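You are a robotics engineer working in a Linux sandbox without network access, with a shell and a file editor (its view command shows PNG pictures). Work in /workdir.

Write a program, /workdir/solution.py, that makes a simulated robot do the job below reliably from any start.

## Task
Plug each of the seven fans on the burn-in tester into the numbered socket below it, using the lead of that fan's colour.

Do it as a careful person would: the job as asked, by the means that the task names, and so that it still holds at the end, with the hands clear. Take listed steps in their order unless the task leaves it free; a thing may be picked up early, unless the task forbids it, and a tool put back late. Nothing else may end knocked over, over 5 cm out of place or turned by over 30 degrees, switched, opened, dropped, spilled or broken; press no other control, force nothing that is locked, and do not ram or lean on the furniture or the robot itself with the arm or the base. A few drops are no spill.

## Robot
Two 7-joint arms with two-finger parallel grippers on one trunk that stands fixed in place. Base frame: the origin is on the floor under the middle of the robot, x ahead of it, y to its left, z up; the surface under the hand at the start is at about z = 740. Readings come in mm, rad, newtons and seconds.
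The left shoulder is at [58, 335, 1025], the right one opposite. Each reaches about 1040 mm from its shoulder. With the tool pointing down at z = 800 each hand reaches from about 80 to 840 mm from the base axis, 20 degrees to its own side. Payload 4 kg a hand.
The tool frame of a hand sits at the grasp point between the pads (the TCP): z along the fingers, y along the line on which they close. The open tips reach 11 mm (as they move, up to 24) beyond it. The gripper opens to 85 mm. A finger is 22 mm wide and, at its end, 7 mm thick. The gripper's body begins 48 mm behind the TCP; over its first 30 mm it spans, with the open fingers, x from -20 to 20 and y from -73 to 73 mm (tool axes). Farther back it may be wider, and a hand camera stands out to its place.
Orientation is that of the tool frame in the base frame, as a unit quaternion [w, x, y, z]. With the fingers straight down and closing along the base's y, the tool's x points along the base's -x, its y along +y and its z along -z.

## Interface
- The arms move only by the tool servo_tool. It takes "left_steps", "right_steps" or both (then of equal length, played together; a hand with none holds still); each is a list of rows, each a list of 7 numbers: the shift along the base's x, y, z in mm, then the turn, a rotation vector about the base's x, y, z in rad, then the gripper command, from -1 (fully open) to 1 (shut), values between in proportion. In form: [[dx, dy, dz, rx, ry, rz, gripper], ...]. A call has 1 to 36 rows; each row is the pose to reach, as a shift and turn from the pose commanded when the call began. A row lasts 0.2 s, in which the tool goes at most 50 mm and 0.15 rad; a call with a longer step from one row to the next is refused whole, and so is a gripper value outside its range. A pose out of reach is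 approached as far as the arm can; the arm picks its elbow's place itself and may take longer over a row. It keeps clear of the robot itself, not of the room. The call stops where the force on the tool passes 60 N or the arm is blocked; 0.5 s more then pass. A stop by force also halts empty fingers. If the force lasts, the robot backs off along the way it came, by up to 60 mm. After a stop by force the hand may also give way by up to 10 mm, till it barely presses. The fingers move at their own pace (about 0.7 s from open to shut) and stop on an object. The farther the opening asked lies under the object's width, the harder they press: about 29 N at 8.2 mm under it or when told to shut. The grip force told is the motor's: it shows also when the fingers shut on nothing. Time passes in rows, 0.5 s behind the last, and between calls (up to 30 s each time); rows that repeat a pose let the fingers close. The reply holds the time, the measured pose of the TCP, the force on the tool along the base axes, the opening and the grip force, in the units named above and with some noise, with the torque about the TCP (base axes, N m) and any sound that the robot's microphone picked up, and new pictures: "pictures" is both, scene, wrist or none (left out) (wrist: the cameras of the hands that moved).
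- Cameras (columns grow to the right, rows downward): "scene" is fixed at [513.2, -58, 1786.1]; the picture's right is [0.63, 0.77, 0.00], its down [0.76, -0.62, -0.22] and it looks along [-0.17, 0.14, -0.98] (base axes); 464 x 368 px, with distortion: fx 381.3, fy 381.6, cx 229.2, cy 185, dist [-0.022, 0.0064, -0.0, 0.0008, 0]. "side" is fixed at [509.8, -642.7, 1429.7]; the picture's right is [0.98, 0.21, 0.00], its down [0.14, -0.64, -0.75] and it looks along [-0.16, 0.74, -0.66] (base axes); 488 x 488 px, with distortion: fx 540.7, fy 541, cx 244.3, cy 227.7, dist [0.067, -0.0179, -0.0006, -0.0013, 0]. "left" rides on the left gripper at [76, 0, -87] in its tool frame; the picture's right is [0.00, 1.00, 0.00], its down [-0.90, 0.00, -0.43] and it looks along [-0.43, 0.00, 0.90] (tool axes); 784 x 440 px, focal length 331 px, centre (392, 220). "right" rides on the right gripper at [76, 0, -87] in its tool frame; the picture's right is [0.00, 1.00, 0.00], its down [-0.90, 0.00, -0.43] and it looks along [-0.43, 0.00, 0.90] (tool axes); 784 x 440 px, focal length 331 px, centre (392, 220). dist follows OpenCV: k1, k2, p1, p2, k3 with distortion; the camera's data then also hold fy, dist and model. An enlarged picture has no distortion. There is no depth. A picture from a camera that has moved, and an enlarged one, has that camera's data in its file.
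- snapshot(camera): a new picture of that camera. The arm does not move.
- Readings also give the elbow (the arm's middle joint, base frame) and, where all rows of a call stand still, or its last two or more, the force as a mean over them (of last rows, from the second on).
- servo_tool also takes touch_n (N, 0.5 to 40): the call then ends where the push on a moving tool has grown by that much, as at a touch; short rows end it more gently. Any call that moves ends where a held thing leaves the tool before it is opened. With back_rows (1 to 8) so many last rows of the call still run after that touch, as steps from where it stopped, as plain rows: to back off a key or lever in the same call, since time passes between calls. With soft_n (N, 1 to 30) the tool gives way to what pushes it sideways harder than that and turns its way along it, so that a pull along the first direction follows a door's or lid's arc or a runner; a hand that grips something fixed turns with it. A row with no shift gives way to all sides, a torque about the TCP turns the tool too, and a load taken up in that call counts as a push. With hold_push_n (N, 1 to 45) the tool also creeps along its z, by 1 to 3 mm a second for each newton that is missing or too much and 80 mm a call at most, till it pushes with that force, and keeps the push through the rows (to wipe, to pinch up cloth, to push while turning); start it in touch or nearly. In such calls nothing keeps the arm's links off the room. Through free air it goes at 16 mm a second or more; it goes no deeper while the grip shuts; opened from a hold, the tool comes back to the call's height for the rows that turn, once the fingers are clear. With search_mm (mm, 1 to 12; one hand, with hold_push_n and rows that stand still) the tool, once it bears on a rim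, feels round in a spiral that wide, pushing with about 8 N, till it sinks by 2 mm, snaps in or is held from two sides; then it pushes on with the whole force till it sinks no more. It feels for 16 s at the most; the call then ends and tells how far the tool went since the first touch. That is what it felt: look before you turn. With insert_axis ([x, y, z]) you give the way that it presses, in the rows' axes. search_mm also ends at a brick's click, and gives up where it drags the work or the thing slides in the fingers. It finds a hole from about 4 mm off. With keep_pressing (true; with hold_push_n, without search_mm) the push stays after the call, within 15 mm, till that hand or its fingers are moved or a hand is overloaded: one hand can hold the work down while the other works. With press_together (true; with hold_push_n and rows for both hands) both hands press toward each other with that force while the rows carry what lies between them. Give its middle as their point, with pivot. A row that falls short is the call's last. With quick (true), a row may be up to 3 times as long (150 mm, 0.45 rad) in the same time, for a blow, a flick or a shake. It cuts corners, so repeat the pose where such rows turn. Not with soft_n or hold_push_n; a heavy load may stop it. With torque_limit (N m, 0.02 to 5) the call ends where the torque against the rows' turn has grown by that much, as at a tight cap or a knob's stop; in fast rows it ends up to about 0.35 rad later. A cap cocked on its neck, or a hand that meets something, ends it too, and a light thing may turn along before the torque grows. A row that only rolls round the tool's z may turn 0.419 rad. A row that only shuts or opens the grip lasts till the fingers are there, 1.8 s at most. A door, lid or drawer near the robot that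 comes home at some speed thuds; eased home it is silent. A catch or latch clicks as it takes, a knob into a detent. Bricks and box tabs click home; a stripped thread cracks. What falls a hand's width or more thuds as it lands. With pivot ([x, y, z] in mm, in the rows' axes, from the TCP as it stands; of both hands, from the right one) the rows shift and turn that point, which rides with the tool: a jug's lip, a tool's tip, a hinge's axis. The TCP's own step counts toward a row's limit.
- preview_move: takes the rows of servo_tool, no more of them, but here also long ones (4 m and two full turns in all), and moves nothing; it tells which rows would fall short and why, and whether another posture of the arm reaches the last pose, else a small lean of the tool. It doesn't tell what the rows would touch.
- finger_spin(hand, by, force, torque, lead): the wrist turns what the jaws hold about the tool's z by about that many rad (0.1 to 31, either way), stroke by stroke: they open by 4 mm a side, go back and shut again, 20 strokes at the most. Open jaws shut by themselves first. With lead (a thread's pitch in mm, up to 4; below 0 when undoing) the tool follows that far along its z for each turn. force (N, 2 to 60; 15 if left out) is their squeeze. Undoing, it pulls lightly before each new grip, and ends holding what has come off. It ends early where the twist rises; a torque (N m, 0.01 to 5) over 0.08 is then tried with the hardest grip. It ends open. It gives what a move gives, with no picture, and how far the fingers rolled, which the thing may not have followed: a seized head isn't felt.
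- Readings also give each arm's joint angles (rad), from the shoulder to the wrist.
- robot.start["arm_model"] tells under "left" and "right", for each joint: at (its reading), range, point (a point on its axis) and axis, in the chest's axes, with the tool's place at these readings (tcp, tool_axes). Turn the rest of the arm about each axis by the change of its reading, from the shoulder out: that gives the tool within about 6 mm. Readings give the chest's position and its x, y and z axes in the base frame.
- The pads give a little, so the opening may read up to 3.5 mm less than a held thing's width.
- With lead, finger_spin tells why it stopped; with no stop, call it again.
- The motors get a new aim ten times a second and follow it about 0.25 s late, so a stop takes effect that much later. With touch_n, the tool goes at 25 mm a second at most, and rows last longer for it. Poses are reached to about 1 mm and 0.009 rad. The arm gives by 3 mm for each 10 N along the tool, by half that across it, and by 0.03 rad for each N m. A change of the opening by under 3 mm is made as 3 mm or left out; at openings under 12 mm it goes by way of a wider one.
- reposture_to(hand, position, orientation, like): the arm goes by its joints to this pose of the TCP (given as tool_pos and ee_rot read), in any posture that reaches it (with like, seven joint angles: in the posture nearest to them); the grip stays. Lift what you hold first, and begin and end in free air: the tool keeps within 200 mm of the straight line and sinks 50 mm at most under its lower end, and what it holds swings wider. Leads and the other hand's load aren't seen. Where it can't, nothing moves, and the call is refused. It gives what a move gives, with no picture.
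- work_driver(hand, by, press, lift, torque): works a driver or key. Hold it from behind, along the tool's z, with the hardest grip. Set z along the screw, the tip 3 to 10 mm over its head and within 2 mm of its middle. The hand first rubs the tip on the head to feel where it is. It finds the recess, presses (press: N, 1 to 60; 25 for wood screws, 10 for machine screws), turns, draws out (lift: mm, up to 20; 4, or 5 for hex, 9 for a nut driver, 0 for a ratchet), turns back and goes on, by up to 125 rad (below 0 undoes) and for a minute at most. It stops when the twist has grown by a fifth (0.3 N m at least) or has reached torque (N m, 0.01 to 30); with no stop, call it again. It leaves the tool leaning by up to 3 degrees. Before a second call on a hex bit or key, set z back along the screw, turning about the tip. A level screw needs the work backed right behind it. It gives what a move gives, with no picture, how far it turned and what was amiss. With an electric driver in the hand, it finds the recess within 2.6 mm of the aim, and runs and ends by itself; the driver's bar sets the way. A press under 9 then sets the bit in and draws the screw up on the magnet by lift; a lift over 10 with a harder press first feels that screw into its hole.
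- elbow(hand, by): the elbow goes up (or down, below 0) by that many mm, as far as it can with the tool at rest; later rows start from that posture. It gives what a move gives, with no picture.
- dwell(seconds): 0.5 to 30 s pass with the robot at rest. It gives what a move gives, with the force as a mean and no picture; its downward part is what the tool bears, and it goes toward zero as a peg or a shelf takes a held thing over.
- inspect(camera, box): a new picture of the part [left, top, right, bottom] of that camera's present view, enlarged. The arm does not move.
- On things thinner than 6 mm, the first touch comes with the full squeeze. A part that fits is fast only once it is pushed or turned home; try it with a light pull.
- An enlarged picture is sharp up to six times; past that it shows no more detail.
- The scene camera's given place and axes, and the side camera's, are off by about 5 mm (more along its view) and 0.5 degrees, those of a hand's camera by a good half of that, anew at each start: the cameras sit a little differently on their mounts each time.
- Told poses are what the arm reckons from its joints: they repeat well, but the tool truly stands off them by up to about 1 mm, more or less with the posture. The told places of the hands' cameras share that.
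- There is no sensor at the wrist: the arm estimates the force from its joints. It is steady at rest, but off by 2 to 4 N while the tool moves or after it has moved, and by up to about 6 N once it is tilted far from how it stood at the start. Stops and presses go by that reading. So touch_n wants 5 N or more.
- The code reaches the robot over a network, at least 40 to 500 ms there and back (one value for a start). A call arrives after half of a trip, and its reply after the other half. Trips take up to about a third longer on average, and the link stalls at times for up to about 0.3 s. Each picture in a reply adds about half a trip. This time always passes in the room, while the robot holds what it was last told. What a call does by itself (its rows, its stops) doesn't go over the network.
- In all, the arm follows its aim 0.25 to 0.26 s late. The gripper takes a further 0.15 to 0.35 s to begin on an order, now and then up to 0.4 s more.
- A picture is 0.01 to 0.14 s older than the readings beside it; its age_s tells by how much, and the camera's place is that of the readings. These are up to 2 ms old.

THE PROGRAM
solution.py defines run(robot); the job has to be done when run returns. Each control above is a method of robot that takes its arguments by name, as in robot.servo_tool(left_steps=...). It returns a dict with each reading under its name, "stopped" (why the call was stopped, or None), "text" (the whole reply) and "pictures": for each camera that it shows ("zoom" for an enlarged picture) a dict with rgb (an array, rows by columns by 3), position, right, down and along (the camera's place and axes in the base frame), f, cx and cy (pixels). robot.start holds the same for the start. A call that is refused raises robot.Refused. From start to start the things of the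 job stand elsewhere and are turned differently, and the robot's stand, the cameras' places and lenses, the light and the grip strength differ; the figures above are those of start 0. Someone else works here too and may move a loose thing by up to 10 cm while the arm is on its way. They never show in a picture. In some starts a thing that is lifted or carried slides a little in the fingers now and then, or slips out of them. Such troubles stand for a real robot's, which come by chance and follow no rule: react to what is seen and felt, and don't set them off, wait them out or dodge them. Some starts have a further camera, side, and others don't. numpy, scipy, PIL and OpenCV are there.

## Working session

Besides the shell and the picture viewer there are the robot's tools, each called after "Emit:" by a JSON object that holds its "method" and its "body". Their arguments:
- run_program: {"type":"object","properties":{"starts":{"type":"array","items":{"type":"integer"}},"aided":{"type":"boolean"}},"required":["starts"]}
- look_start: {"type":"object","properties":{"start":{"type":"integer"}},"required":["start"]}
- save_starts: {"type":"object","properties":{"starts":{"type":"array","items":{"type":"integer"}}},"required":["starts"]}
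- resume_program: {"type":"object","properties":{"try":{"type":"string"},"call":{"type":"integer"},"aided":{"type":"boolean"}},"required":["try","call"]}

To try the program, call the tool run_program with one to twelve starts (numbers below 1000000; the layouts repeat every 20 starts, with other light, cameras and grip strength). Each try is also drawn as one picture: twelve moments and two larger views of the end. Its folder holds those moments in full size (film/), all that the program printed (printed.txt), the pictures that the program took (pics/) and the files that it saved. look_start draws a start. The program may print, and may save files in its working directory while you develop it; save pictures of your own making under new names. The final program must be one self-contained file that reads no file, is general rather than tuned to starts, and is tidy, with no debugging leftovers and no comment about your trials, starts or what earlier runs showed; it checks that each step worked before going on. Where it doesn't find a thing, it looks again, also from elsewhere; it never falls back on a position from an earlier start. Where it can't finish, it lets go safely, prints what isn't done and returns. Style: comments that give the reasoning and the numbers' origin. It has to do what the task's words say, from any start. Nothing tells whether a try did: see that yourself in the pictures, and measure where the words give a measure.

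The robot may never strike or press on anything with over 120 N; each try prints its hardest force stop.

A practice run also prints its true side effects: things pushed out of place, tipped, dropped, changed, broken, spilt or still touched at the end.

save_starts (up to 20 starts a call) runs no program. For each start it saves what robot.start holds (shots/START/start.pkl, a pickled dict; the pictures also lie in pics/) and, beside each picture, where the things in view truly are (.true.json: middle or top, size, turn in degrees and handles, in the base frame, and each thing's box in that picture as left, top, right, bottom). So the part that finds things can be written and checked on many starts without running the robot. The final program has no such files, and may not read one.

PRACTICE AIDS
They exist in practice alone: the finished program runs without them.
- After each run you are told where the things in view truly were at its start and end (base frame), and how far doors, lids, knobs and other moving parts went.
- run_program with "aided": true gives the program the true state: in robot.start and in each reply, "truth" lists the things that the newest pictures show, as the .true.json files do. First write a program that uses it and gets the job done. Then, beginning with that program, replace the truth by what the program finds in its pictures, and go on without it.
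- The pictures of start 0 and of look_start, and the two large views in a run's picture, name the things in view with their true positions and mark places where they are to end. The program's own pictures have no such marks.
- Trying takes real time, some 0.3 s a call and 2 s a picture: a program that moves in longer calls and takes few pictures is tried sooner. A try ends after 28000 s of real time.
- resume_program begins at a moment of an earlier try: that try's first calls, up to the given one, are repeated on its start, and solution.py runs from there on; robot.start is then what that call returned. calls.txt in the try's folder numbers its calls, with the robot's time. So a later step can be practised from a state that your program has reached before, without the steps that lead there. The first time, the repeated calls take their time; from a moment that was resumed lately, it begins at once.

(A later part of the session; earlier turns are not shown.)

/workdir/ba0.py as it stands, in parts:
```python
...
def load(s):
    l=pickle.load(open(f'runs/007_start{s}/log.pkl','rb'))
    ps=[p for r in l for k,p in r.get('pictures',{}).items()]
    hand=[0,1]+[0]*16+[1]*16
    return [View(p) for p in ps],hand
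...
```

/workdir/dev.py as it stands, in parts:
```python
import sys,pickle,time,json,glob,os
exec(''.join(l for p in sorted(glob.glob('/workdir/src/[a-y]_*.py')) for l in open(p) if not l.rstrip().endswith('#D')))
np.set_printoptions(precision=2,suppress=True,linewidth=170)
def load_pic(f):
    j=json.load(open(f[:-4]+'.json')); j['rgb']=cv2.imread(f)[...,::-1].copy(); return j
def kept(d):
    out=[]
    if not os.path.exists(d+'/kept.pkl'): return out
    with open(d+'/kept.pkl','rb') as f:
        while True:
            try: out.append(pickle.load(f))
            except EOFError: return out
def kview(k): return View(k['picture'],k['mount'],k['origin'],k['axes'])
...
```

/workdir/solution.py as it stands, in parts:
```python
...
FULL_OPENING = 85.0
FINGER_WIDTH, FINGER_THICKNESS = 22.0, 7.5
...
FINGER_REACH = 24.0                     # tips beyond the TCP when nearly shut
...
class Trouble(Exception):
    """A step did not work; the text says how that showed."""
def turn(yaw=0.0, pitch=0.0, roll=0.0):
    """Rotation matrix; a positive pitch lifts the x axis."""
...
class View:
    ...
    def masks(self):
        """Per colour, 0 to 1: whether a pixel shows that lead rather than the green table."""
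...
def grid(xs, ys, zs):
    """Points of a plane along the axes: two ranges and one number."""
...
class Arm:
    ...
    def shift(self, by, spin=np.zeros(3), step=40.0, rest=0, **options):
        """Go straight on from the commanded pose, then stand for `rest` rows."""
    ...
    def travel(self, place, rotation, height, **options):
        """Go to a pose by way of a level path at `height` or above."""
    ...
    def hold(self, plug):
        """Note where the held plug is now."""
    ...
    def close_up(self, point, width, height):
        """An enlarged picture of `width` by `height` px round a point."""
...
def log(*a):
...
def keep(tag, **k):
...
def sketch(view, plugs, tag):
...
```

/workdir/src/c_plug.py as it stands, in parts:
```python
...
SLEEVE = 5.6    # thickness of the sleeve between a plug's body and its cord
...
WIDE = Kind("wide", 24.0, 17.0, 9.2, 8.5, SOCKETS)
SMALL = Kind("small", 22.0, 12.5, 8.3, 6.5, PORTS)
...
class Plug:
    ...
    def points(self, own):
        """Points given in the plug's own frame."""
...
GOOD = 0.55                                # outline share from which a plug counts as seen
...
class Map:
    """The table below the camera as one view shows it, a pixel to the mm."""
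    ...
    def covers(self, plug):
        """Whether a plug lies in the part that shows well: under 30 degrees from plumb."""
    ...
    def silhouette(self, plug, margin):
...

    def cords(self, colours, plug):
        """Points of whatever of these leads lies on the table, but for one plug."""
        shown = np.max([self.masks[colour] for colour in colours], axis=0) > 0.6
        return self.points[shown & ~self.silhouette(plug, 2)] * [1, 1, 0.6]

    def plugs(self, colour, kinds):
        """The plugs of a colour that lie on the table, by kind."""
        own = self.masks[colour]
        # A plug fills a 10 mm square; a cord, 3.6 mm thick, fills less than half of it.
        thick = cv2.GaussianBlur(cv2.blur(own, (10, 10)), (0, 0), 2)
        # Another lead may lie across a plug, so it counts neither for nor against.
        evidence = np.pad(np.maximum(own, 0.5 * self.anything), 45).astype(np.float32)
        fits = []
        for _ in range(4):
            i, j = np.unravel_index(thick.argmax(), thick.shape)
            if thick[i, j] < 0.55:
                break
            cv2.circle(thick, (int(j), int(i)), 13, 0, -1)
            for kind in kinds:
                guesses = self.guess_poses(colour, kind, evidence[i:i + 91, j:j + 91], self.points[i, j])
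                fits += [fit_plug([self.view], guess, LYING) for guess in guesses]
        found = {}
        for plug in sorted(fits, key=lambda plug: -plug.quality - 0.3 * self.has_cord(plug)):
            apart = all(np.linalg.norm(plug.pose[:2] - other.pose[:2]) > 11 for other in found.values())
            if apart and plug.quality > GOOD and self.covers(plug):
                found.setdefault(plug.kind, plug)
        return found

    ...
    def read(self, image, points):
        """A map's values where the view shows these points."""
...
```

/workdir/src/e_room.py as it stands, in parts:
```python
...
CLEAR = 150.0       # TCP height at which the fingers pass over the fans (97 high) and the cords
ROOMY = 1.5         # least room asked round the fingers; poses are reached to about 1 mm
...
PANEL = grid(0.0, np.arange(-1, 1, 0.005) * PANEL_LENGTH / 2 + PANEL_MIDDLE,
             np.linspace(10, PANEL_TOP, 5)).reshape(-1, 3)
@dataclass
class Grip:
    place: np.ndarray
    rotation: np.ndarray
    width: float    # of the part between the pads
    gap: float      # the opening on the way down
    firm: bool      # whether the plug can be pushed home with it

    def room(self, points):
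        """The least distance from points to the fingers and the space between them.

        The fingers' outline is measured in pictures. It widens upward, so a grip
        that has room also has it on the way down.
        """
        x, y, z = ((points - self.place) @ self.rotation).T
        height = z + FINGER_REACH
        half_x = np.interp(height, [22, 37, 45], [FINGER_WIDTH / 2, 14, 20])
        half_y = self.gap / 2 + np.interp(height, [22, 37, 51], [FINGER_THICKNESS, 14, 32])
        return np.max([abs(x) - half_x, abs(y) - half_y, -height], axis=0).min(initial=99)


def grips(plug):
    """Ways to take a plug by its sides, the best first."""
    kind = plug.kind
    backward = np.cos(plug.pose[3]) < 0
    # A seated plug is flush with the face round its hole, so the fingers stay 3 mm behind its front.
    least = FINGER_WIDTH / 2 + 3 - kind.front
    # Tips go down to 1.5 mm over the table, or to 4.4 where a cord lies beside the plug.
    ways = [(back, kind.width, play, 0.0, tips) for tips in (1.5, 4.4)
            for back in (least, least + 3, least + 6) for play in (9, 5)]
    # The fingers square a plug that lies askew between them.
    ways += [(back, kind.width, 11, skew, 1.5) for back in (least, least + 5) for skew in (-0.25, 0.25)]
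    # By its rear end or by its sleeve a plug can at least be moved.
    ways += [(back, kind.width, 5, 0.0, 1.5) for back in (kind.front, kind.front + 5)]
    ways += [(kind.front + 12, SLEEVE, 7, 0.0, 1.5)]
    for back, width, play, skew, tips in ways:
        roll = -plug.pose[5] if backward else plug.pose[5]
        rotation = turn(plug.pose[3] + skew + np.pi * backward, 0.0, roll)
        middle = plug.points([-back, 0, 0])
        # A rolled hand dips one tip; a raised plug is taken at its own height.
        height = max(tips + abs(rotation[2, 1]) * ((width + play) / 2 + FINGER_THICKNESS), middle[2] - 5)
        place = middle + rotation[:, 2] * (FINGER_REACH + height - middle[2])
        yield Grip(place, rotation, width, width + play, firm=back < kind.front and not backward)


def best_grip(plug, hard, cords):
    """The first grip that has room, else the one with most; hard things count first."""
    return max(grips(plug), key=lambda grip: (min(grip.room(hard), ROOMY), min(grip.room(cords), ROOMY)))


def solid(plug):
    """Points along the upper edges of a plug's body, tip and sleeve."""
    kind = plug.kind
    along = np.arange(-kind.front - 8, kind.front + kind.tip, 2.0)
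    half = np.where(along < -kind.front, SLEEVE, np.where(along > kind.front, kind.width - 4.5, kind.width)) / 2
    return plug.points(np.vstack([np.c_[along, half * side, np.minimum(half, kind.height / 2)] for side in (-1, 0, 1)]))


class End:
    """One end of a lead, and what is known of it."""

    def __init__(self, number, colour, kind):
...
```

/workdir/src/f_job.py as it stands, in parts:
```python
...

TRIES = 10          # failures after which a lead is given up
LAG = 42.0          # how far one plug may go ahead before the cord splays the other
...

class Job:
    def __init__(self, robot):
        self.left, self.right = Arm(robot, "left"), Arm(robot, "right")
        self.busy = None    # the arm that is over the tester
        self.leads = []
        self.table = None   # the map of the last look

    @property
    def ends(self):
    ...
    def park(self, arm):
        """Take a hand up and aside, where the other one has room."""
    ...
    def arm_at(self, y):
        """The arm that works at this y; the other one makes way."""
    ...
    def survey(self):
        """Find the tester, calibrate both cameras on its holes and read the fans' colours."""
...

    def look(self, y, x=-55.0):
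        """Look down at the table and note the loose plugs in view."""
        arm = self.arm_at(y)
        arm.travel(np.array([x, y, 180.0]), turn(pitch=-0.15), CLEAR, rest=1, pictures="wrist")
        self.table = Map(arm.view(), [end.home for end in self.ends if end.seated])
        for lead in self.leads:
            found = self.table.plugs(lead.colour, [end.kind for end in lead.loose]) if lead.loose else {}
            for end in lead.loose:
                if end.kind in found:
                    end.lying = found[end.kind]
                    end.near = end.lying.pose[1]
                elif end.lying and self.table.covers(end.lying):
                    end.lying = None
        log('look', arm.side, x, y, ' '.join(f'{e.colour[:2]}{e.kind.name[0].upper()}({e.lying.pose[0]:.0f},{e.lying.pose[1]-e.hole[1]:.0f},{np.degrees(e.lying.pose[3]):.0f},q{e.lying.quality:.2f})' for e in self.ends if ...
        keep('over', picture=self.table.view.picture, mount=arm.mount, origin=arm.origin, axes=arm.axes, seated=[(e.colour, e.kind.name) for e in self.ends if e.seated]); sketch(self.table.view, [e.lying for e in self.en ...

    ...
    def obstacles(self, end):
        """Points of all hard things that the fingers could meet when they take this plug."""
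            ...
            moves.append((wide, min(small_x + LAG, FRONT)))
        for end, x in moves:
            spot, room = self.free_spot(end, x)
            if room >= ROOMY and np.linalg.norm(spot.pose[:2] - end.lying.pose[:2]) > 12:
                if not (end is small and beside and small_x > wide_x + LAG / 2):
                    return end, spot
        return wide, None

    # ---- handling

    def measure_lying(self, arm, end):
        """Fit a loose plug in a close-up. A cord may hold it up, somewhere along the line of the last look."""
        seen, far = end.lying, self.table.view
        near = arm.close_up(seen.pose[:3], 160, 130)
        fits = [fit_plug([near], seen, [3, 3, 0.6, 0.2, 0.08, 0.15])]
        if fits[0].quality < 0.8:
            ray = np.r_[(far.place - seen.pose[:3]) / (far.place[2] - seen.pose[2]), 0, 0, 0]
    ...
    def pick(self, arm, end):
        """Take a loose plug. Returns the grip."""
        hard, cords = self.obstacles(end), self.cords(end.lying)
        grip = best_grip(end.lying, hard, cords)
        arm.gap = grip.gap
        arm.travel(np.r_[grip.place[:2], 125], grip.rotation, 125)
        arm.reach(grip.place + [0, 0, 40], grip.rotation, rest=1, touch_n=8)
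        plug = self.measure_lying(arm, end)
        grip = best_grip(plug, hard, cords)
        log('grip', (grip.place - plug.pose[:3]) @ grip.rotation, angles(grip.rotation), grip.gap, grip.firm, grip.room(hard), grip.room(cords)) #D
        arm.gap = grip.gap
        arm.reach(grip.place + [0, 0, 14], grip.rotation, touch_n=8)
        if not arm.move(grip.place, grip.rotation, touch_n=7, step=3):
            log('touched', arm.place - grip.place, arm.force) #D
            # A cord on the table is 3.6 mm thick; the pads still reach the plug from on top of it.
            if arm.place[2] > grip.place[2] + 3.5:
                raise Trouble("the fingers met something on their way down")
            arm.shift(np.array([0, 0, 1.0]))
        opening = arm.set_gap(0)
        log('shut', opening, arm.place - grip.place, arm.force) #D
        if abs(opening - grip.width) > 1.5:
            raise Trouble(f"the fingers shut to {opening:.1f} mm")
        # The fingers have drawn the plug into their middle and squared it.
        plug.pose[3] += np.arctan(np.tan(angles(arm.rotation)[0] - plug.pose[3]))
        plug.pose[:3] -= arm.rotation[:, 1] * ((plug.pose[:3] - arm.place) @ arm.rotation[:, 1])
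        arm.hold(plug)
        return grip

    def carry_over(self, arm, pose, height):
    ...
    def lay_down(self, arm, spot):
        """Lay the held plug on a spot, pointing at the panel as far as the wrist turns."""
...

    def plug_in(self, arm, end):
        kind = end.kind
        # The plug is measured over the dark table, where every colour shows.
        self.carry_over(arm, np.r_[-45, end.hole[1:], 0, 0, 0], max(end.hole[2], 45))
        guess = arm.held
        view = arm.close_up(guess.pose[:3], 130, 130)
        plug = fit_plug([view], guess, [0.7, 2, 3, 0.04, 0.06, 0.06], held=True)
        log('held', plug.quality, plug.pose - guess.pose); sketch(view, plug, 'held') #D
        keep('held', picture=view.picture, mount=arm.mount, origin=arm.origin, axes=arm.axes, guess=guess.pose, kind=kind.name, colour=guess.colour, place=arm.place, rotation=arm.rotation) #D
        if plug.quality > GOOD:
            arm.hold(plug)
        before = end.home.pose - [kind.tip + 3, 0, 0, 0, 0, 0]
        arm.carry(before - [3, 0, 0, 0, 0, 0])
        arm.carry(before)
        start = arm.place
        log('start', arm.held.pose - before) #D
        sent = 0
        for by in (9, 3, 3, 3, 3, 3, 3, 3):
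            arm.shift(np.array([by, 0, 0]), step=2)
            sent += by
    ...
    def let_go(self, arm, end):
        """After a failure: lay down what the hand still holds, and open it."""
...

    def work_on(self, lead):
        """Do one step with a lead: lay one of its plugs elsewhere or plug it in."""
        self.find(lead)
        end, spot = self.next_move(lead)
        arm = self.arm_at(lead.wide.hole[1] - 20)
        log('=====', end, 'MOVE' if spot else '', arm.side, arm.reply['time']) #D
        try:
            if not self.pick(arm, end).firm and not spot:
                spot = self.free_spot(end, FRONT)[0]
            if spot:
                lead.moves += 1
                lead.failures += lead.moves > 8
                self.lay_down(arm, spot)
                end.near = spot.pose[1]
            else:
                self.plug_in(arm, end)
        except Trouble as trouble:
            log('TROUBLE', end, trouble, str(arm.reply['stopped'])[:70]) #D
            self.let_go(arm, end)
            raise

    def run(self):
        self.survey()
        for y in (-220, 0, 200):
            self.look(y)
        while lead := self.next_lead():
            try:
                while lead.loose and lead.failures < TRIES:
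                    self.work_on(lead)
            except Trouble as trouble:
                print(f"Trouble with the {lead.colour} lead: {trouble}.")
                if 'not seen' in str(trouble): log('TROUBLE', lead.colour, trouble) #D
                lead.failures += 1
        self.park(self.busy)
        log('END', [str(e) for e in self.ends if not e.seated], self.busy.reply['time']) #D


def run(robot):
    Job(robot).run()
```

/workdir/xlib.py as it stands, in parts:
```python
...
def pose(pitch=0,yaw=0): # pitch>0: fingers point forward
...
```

View /workdir/v/a.png

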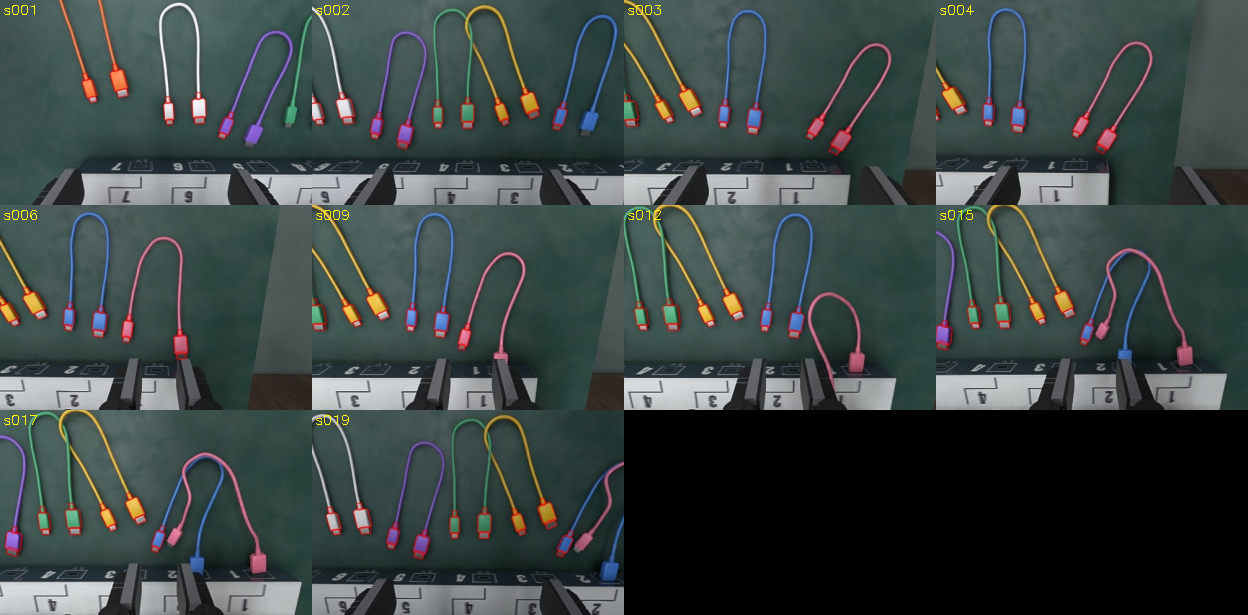

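View /workdir/runs/020_start15/s015_look.jpg

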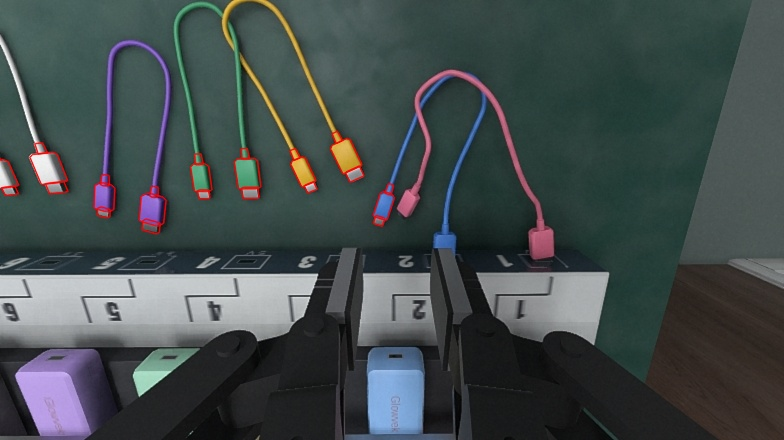

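```bash
cd /workdir && python - <<'E'
import json,glob,numpy as np
names=set()
for f in glob.glob('shots/0/pics/*.true.json'):
    for t in json.load(open(f))['things']:
        if t['name'] not in names: names.add(t['name']); print({k:v for k,v in t.items() if k!='box'})
E
cat t_top.py | head -40
```

```text
{'name': 'test lead', 'centre': [360.0, 316.0, 742.0], 'corners': [[316.0, 324.0, 742.0], [319.0, 296.0, 742.0], [420.0, 304.0, 744.0], [413.0, 343.0, 744.0]], 'top_z': 745.0}
{'name': 'wide plug', 'centre': [433.0, 346.0, 744.0], 'size': [17.0, 9.0, 40.0], 'yaw': -83.0, 'tilt': 90, 'foot_top_z': [740.0, 749.0]}
{'name': 'small plug', 'centre': [437.0, 306.0, 744.0], 'size': [12.0, 8.0, 36.0], 'yaw': -83.0, 'tilt': 90, 'foot_top_z': [740.0, 748.0]}
exec(open('/workdir/dev.py').read())
ims=[]
for d in sorted(glob.glob('/workdir/runs/01[12]_*'),key=lambda d:int(d.split('start')[1])):
    vs=[kview(k) for t,k in kept(d) if t=='over']
    if len(vs)<4: continue
    P=grid(np.arange(10,-200,-0.8),np.arange(350,-350,-0.8),4.0)
    near=np.argmin([abs(P[...,1]-v.place[1]) for v in vs],0)
    im=np.choose(near[...,None],[v.sample(v.rgb,P) for v in vs]).copy()
    for y in SOCKETS[:,1]: cv2.line(im,(int((350-y)/.8),0),(int((350-y)/.8),18),(255,0,0),2)
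    cv2.putText(im,d.split('start')[1],(5,40),0,1,(255,255,0),2); ims.append(im)
if len(ims)%2: ims.append(ims[0]*0)
cv2.imwrite('v/m.png',np.vstack([np.hstack(ims[i:i+2]) for i in range(0,len(ims),2)])[...,::-1])
```

```bash
cd /workdir && python t_top.py && python -c "
import cv2
im=cv2.imread('v/m.png'); print(im.shape); cv2.imwrite('v/a.png',cv2.resize(im,None,fx=.72,fy=.72,interpolation=cv2.INTER_AREA))"
```

```text
(1841, 1750, 3)
```

View /workdir/v/a.png

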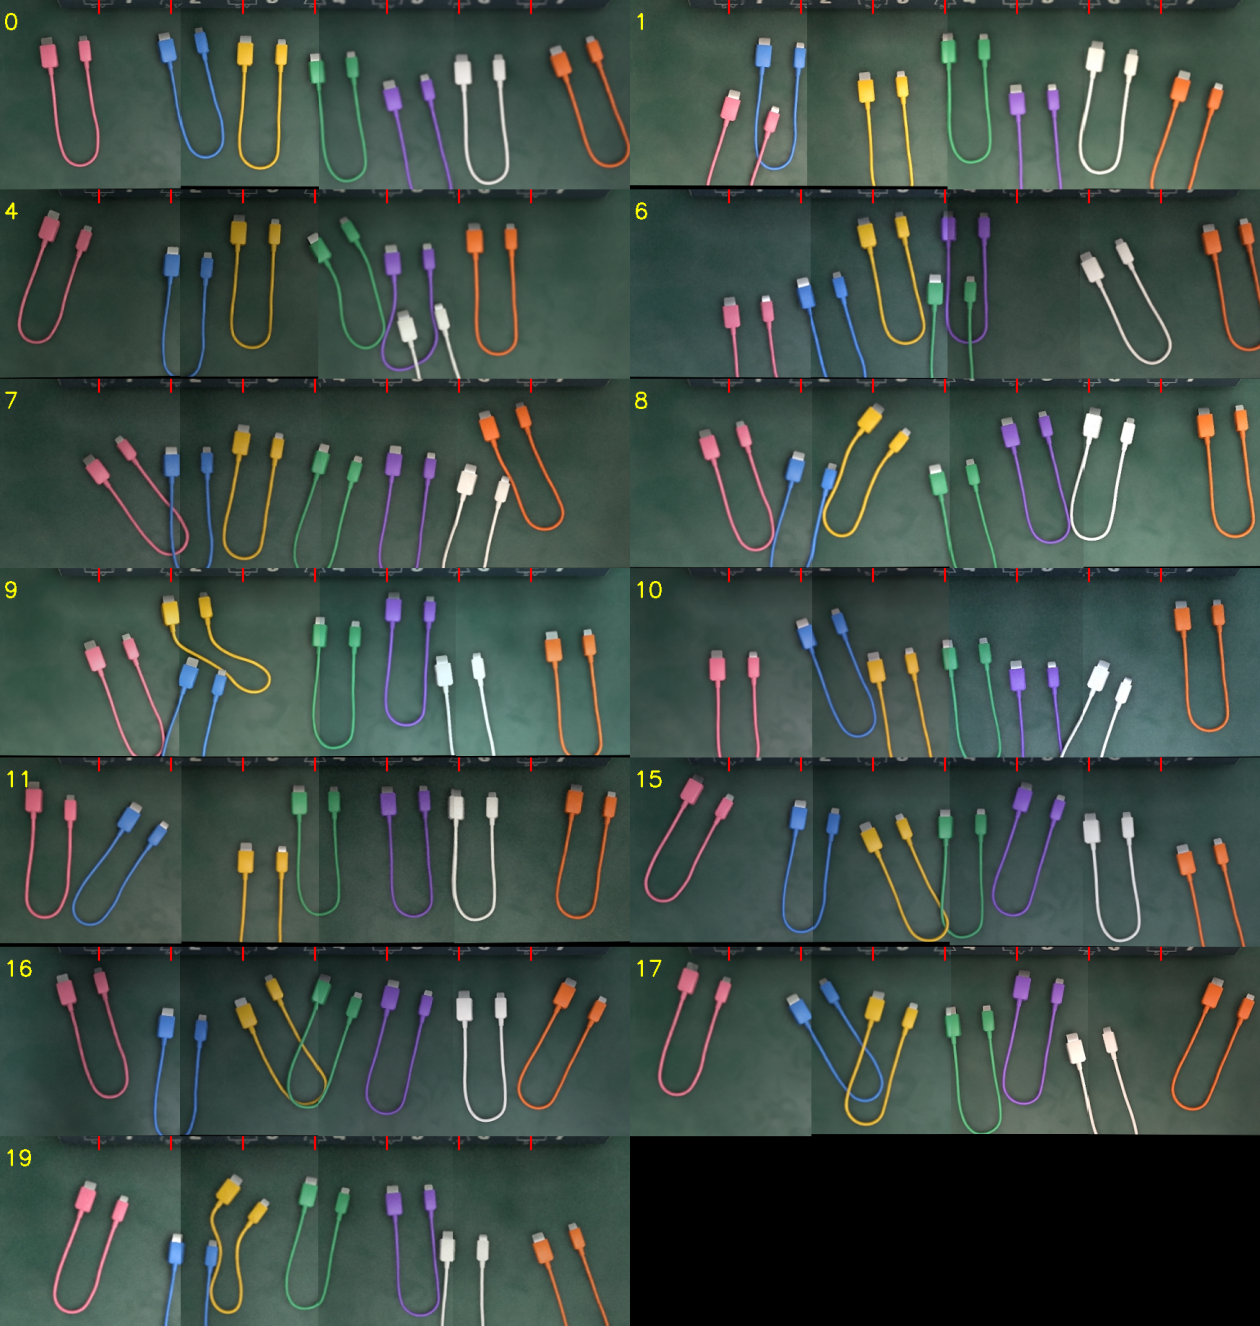

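```bash
cd /workdir && cat held.py; python - <<'E'
import glob,re,numpy as np
np.set_printoptions(precision=2,suppress=True,linewidth=170)
rows=[]
for f in sorted(glob.glob('runs/01[6-9]_*/trace.txt')+glob.glob('runs/020_*/trace.txt')):
    for l in open(f):
        if l.startswith('====='): who=l.split()[2]+'-'+l.split()[6]
        if l.startswith('held'):
            v=[float(x) for x in re.findall(r'-?\d+\.\d*',l)]
            rows.append((f.split('/')[1],who,v))
V=np.array([r[2] for r in rows]); print(len(V)); 
print(np.percentile(V,[0,2,10,50,90,98,100],axis=0))
for r in rows:
    v=r[2]
    if v[0]<0.62 or abs(v[3])>1.0 or abs(v[1])>0.6 or abs(v[2])>1.3: print(r)
E
```

```text
import re,sys,glob,numpy as np
np.set_printoptions(precision=2,suppress=True,linewidth=170)
H=[];R=[]
for d in sorted(glob.glob(f'/workdir/runs/{sys.argv[1]}')):
    for l in open(d+'/trace.txt'):
        if l.startswith('====='): cur=re.sub(r'===== the (\w+) plug of the (\w+) lead',r'\2-\1',l.strip())
        v=[np.array(s.split(),float) for s in re.findall(r'\[([-\d. e]+)\]',l)]
        if l.startswith('held'):
            q=float(l.split()[1]); H.append(np.r_[q,v[0]])
            if q<0.5 or abs(v[0][:3]).max()>2 or abs(v[0][3:]).max()>.05: print(d[-7:],cur,'held',q,v[0])
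        if l.startswith('rest'):
            if 'True' in l: R.append(v[0])
            if 'True' not in l or abs(v[0][:3]).max()>1.6: print(d[-7:],cur,l.strip()[:90])
print(len(H),'held mean',np.mean(H,0),'sd',np.std(H,0)); print('rest mean',np.mean(R,0),'sd',np.std(R,0))Traceback (most recent call last):
  File "<stdin>", line 10, in <module>
ValueError: setting an array element with a sequence. The requested array has an inhomogeneous shape after 1 dimensions. The detected shape was (177,) + inhomogeneous part.
```

```bash
cd /workdir && python held.py '01[6-9]_*'; python held.py '020_*'; grep -h '^held' runs/019_*/trace.txt runs/020_*/trace.txt | awk '{print $2}' | sort -n | awk '{a[NR]=$1} END{for(i=1;i<=20;i++) printf "%s ", a[i]; print "...", a[int(NR/2)], NR}'
```

```text
_start6 green-small  right 413.9 held 0.28 [0.21 0.78 2.79 0.   0.   0.  ]
_start6 green-small  right 413.9 rest True [-3.27  0.29  0.26  0.01 -0.   -0.01] [-4.3 -2.4 -2.5]
94 held mean [ 0.94  0.03 -0.06  0.35 -0.   -0.01  0.  ] sd [0.14 0.12 0.6  0.64 0.   0.01 0.01]
rest mean [ 0.12  0.08  0.43 -0.   -0.    0.  ] sd [0.54 0.4  0.39 0.   0.   0.  ]
start15 yellow-small  left 588.5 rest False [-1.95 -0.46 -0.23  0.    0.   -0.  ] [-2.9  1.6  1.8]
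_start4 white-wide  right 634.1 held 0.14 [0.12 0.58 2.09 0.01 0.01 0.  ]
_start4 white-wide  right 634.1 rest True [-8.16  0.47 -0.71  0.   -0.01  0.  ] [-9.7   0.69  0.5 ]
83 held mean [ 0.93  0.01 -0.12  0.15  0.   -0.01  0.  ] sd [0.16 0.09 0.66 0.55 0.   0.01 0.01]
rest mean [ 0.01  0.03  0.34  0.   -0.   -0.  ] sd [1.02 0.32 0.41 0.   0.   0.  ]
0.14 0.28 0.54 0.61 0.61 0.61 0.61 0.61 0.61 0.62 0.62 0.62 0.62 0.62 0.62 0.62 0.62 0.62 0.62 0.67 ... 1.0 163
```

```bash
cd /workdir && cp src/f_job.py old_f_job_020.py && python - <<'E'
import re
p='src/c_plug.py'; s=open(p).read()
a=s.index('    def cords(self, colours, plug):'); b=s.index('    def plugs(self, colour, kinds):')
s=s[:a]+'''    def cord(self, colour, plugs):
        """Points of whatever shows this colour but for these plugs, at a lying cord's height."""
        shown = self.masks[colour] > 0.6
        for plug in plugs:
            shown &= ~self.silhouette(plug, 2)
        return self.points[shown] * [1, 1, 0.6]

'''+s[b:]
open(p,'w').write(s)

p='src/e_room.py'; s=open(p).read()
a=s.index('def grips(plug):')
s=s[:a]+'''def grips(plug):
    """Ways to take a plug by its sides, the best first."""
    kind = plug.kind
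    backward = np.cos(plug.pose[3]) < 0
    # A seated plug is flush with the face round its hole, so the fingers stay 3 mm behind its front.
    least = FINGER_WIDTH / 2 + 3 - kind.front
    ways = [(back, kind.width, play, 0.0) for back in (least, least + 3, least + 6) for play in (9, 5)]
    # The fingers square a plug that lies askew between them.
    ways += [(back, kind.width, 11, skew) for back in (least, least + 5) for skew in (-0.25, 0.25)]
    # By its rear end or by its sleeve a plug can at least be moved.
    ways += [(back, kind.width, 5, 0.0) for back in (kind.front, kind.front + 5)]
    ways += [(kind.front + 12, SLEEVE, 7, 0.0)]
    for number, (back, width, play, skew) in enumerate(ways):
        roll = -plug.pose[5] if backward else plug.pose[5]
        rotation = turn(plug.pose[3] + skew + np.pi * backward, 0.0, roll)
        middle = plug.points([-back, 0, 0])
        # The lower tip ends 1.5 mm over the table; a raised plug is taken at its own height.
        height = max(1.5 + abs(rotation[2, 1]) * ((width + play) / 2 + FINGER_THICKNESS), middle[2] - 5)
        place = middle + rotation[:, 2] * (FINGER_REACH + height - middle[2])
        yield Grip(number, place, rotation, width, width + play, firm=back < kind.front and not backward)


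def best_grip(plug, hard, cords, missed=()):
    """The first grip that has room, else the one with most. Hard things count
    first; a grip that has missed comes last among those that they allow."""
    return max(grips(plug), key=lambda grip: (min(grip.room(hard), 0), grip.number not in missed,
                                              min(grip.room(hard), ROOMY), min(grip.room(cords), ROOMY)))


def solid(plug):
    """Points along the upper edges of a plug's body, tip and sleeve."""
    kind = plug.kind
    along = np.arange(-kind.front - 8, kind.front + kind.tip, 2.0)
    half = np.where(along < -kind.front, SLEEVE, np.where(along > kind.front, kind.width - 4.5, kind.width)) / 2
    return plug.points(np.vstack([np.c_[along, half * side, np.minimum(half, kind.height / 2)] for side in (-1, 0, 1)]))


class End:
    """One end of a lead, and what is known of it."""

    def __init__(self, number, colour, kind):
        self.colour, self.kind, self.hole = colour, kind, kind.holes[number]
        self.home = Plug(colour, kind, np.r_[self.hole - [kind.front, 0, 0], 0, 0, 0])
        self.seated = False
        self.lying = None                       # the loose plug, as last seen
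        self.near = np.r_[-70, self.hole[1]]    # where to look for it first
        self.missed = set()                     # numbers of the grips that failed where it lies

    def __str__(self):
        return f"the {self.kind.name} plug of the {self.colour} lead"

    @property
    def offset(self):
        """The loose plug's x, and how far it lies to the left of its hole."""
        return self.lying.pose[:2] - [0, self.hole[1]]

    @property
    def bulk(self):
        """Points that the fingers have to keep off. A seated plug's cord stands out level
        for some 40 mm; a finger that hooked it would pull the plug out."""
        if self.seated:
            return np.vstack([solid(self.home), self.hole + grid(np.arange(-70, -30, 3), [-3, 3], 0).reshape(-1, 3)])
        return solid(self.lying) if self.lying else np.zeros((0, 3))


class Lead:
    def __init__(self, number, colour):
        self.number, self.colour = number, colour
        self.wide, self.small = self.ends = End(number, colour, WIDE), End(number, colour, SMALL)
        self.cord = np.zeros((0, 3))    # points of it on the table, as last seen
        self.failures = 0               # since its last step that worked
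        self.shifts = 0                 # how often one of its plugs was only laid elsewhere

    @property
    def loose(self):
        return [end for end in self.ends if not end.seated]


'''
s=s.replace('''class Grip:
    place''','''class Grip:
    number: int
    place''')
open(p,'w').write(s)

p='src/f_job.py'; s=open(p).read()
a=s.index('TRIES = 10'); b=s.index('class Job:')
s=s[:a]+'''TRIES = 8           # failures in a row after which a lead is given up
SHIFTS = 8          # a walk from 200 mm back takes five shifts
STEPS = 120         # some four times what the job needs
LAG = 42.0          # how far one plug may go ahead before the springy cord splays the other
FRONT = -48.0       # the x at which a plug waits before the panel, with room for the turned hand
ASIDE = 4.0         # a small plug waits this far left of its port; seating the wide one draws it right

SEARCH, SHIFT, SOCKET, PORT = range(4)      # the stages of a lead


'''+s[b:]
a=s.index('    def look(self, y, x=-55.0):'); b=s.index('    # ---- handling')
s=s[:a]+'''    def look(self, x, y):
        """Look down at the table round a point and note the loose plugs and cords in view."""
        arm = self.arm_at(y)
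        arm.travel(np.array([np.clip(x + 35, -130, -30), y, 180.0]), turn(pitch=-0.15), CLEAR, rest=1, pictures="wrist")
        self.table = Map(arm.view(), [end.home for end in self.ends if end.seated])
        for lead in self.leads:
            found = self.table.plugs(lead.colour, [end.kind for end in lead.loose]) if lead.loose else {}
            for end in lead.loose:
                if end.kind in found:
                    end.lying = found[end.kind]
                    end.near = end.lying.pose[:2]
                elif end.lying and self.table.covers(end.lying):
                    end.lying = None
            cord = self.table.cord(lead.colour, [end.lying for end in lead.loose if end.lying])
            lead.cord = np.vstack([lead.cord[abs(lead.cord[:, 1] - y) >= 135], cord[abs(cord[:, 1] - y) < 135]])
        log('look', arm.side, x, y, ' '.join(f'{e.colour[:2]}{e.kind.name[0].upper()}({e.lying.pose[0]:.0f},{e.lying.pose[1]-e.hole[1]:.0f},{np.degrees(e.lying.pose[3]):.0f},q{e.lying.quality:.2f})' for e in self.ends if e.lying and not e.seated and self.table.covers(e.lying))) #D
        keep('over', picture=self.table.view.picture, mount=arm.mount, origin=arm.origin, axes=arm.axes, seated=[(e.colour, e.kind.name) for e in self.ends if e.seated]); sketch(self.table.view, [e.lying for e in self.ends if e.lying and not e.seated], 'look') #D

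    def find(self, lead):
        """Look afresh for a lead's loose plugs: where they were last, then from other places."""
        for end in lead.loose:
            end.lying = None
        x, y = np.mean([end.near for end in lead.loose], axis=0)
        for along, across in ((0, 0), (25, -50), (-60, 50), (-30, -150), (-30, 150)):
            self.look(min(x, -90) + along, y + across)
            if all(end.lying for end in lead.loose):
                return
        raise Trouble("it was not seen on the table")

    def check(self, lead):
        """Look at a lead's socket and port, and note which of its plugs are in."""
        y = lead.wide.hole[1] - 20
        arm = self.arm_at(y)
        arm.gap = FULL_OPENING
        arm.travel(np.array([-20, y, CLEAR]), turn(pitch=0.35), CLEAR, rest=3, pictures="wrist")
        keep('check', picture=arm.view().picture, mount=arm.mount, origin=arm.origin, axes=arm.axes, colour=lead.colour, number=lead.number); sketch(arm.view(), [e.home for e in lead.ends], 'check') #D
        for end in lead.ends:
            view = arm.close_up(end.home.pose[:3], 130, 130)
            keep('checkzoom', picture=view.picture, mount=arm.mount, origin=arm.origin, axes=arm.axes, colour=lead.colour, number=lead.number, kind=end.kind.name, seated=end.seated) #D

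    # ---- planning

    def surroundings(self, end):
        """Points of the hard things and of the cords that the fingers could meet at this plug."""
        hard = np.vstack([PANEL] + [other.bulk for other in self.ends if other is not end])
        return hard, np.vstack([lead.cord for lead in self.leads if lead.loose])

    def free_spot(self, end, x):
        """A place for a plug before its hole, near x, and the room that the fingers have there."""
        hard = self.surroundings(end)[0]
        cords = np.vstack([lead.cord[:0 if end in lead.ends or not lead.loose else None] for lead in self.leads])
        hard, cords = (points[abs(points[:, 1] - end.hole[1]) < 70] for points in (hard, cords))
        y = end.hole[1] + ASIDE * (end.kind is SMALL)
        spots = []
        for along, across in sorted(grid(np.arange(-30, 7, 6), np.arange(-6, 7, 3), 0)[..., :2].reshape(-1, 2),
                                    key=lambda by: abs(by[0]) + 2 * abs(by[1])):
            spot = Plug(end.colour, end.kind, np.array([x + along, y + across, end.kind.height / 2, 0, 0, 0]))
            grip = next(grips(spot))
            spots.append((min(grip.room(hard), 2 * ROOMY), min(grip.room(cords), 0), spot))
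        room, _, spot = max(spots, key=lambda rated: rated[:2])
        return spot, room

    def next_shift(self, lead):
        """The next move of a lead's walk to its lane, if there is one and the way is free:
        the plug, its new spot, and how much room the fingers have to take it."""
        if len(lead.loose) < 2 or lead.shifts >= SHIFTS:
            return None
        (wide_x, wide_y), (small_x, small_y) = lead.wide.offset, lead.small.offset
        small_waits = small_x > FRONT - 12 and abs(small_y - ASIDE) < 8
        wide_lags = wide_x + LAG < FRONT - 10
        # The plugs lie 40 mm apart. The one whose lane is free of the other goes first, so no cords cross.
        wishes = []
        if (abs(wide_y) > 10 or wide_lags) and small_y < 12:
            wishes.append((lead.wide, small_x + LAG))
        if not small_waits and (wide_y > -10 or small_y >= 12):
            wishes.append((lead.small, wide_x + LAG))
        shifts = []
        for end, x in wishes:
            spot, room = self.free_spot(end, min(x, FRONT))
            if room >= ROOMY and np.linalg.norm(spot.pose[:2] - end.lying.pose[:2]) > 7:
                hard, cords = self.surroundings(end)
                grip = best_grip(end.lying, hard, cords)
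                shifts.append((end, spot, min(grip.room(hard), grip.room(cords), ROOMY)))
        return max(shifts, key=lambda shift: shift[2], default=None)

    def stage(self, lead):
        if not all(end.lying for end in lead.loose):
            return SEARCH
        return SHIFT if self.next_shift(lead) else PORT if lead.wide.seated else SOCKET

    def next_lead(self):
        """The lead to work on. All leads go through a stage before the next begins.

        Cords that stand out from the panel bar the fingers from the table below, so the leads
        are first sorted into their lanes while they lie flat. The wide plugs then go in from
        the right, as each draws its small plug toward the right neighbour. The small plugs
        come last, since their cords fill the room that the hand needs over the sockets.
        """
        def urgency(lead):
            stage = self.stage(lead)
            if stage == SHIFT:
                order = -self.next_shift(lead)[2], abs(lead.wide.hole[1] - 20 - self.table.view.place[1])
            else:
                order = 0, -lead.number if stage == SOCKET else lead.number
            # A lead that keeps failing lets the others by; they may be what hinders it.
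            return stage + lead.failures // 4, lead.failures // 2, order

        return min((lead for lead in self.leads if lead.loose and lead.failures < TRIES), key=urgency, default=None)

'''+s[b:]
s=s.replace('''        hard, cords = self.obstacles(end), self.cords(end.lying)
        grip = best_grip(end.lying, hard, cords)''','''        hard, cords = self.surroundings(end)
        grip = best_grip(end.lying, hard, cords, end.missed)''')
s=s.replace('''        grip = best_grip(plug, hard, cords)
        log('grip', (grip.place''','''        grip = best_grip(plug, hard, cords, end.missed)
        end.missed.add(grip.number)
        log('grip', grip.number, (grip.place''')
s=s.replace('''        arm.hold(plug)
        return grip''','''        arm.hold(plug)
        end.missed.clear()
        return grip''')
s=s.replace('''        if plug.quality > GOOD:
            arm.hold(plug)
''','''        if plug.quality > GOOD and np.linalg.norm(plug.pose[:3] - guess.pose[:3]) < 3:
            arm.hold(plug)
        elif trusting is False:
            raise Trouble("it had slid in the fingers")
''').replace('def plug_in(self, arm, end):','def plug_in(self, arm, end, trusting):').replace('elif trusting is False:','elif not trusting:')
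a=s.index('    def work_on(self, lead):'); b=s.index('def run(robot):')
s=s[:a]+'''    def work_on(self, lead):
        """Do one step with a lead: lay one of its plugs elsewhere or plug it in."""
        stage = self.stage(lead)
        self.find(lead)
        if self.stage(lead) > stage:
            return      # the fresh look shows that its turn has not come yet
        end, spot, _ = self.next_shift(lead) or (lead.loose[0], None, None)
        arm = self.arm_at(lead.wide.hole[1] - 20)
        log('=====', end, 'MOVE' if spot else '', arm.side, arm.reply['time']) #D
        try:
            if not self.pick(arm, end).firm and not spot:
                spot = self.free_spot(end, FRONT)[0]
            if spot:
                lead.shifts += 1
                self.lay_down(arm, spot)
                end.lying, end.near = spot, spot.pose[:2]
            else:
                self.plug_in(arm, end, trusting=lead.failures % 3 == 2)
            lead.failures = 0
        except Trouble as trouble:
            log('TROUBLE', end, trouble, str(arm.reply['stopped'])[:70]) #D
            self.let_go(arm, end)
            raise

    def run(self):
        self.survey()
        for y in (-220, 0, 200):
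            self.look(-90, y)
        for _ in range(STEPS):
            if not (lead := self.next_lead()):
                break
            try:
                self.work_on(lead)
            except Trouble as trouble:
                print(f"Trouble with the {lead.colour} lead: {trouble}.") if lead.failures < 2 else None
                if 'not seen' in str(trouble): log('TROUBLE', lead.colour, trouble) #D
                lead.failures += 1
        for lead in self.leads[::-1]:
            self.check(lead)
        self.park(self.busy)
        log('END', [str(e) for e in self.ends if not e.seated], self.busy.reply['time']) #D


'''+s[b:]
open(p,'w').write(s)
E
python build.py && python -m pyflakes solution.py 2>/dev/null; python -c "import solution"; cat build.py
```

```text
1093 lines
import sys,re,glob
final=len(sys.argv)>1 and sys.argv[1]=='final'
parts=sorted(glob.glob('/workdir/src/[a-y]_*.py'))
t=''.join(open(p).read() for p in parts)
if final: t=''.join(l for l in t.splitlines(True) if not l.rstrip().endswith('#D'))
else: t+=open('/workdir/src/z_dev.py').read()
open('/workdir/solution.py','w').write(t); compile(t,'solution.py','exec'); print(len(t.splitlines()),'lines')
```

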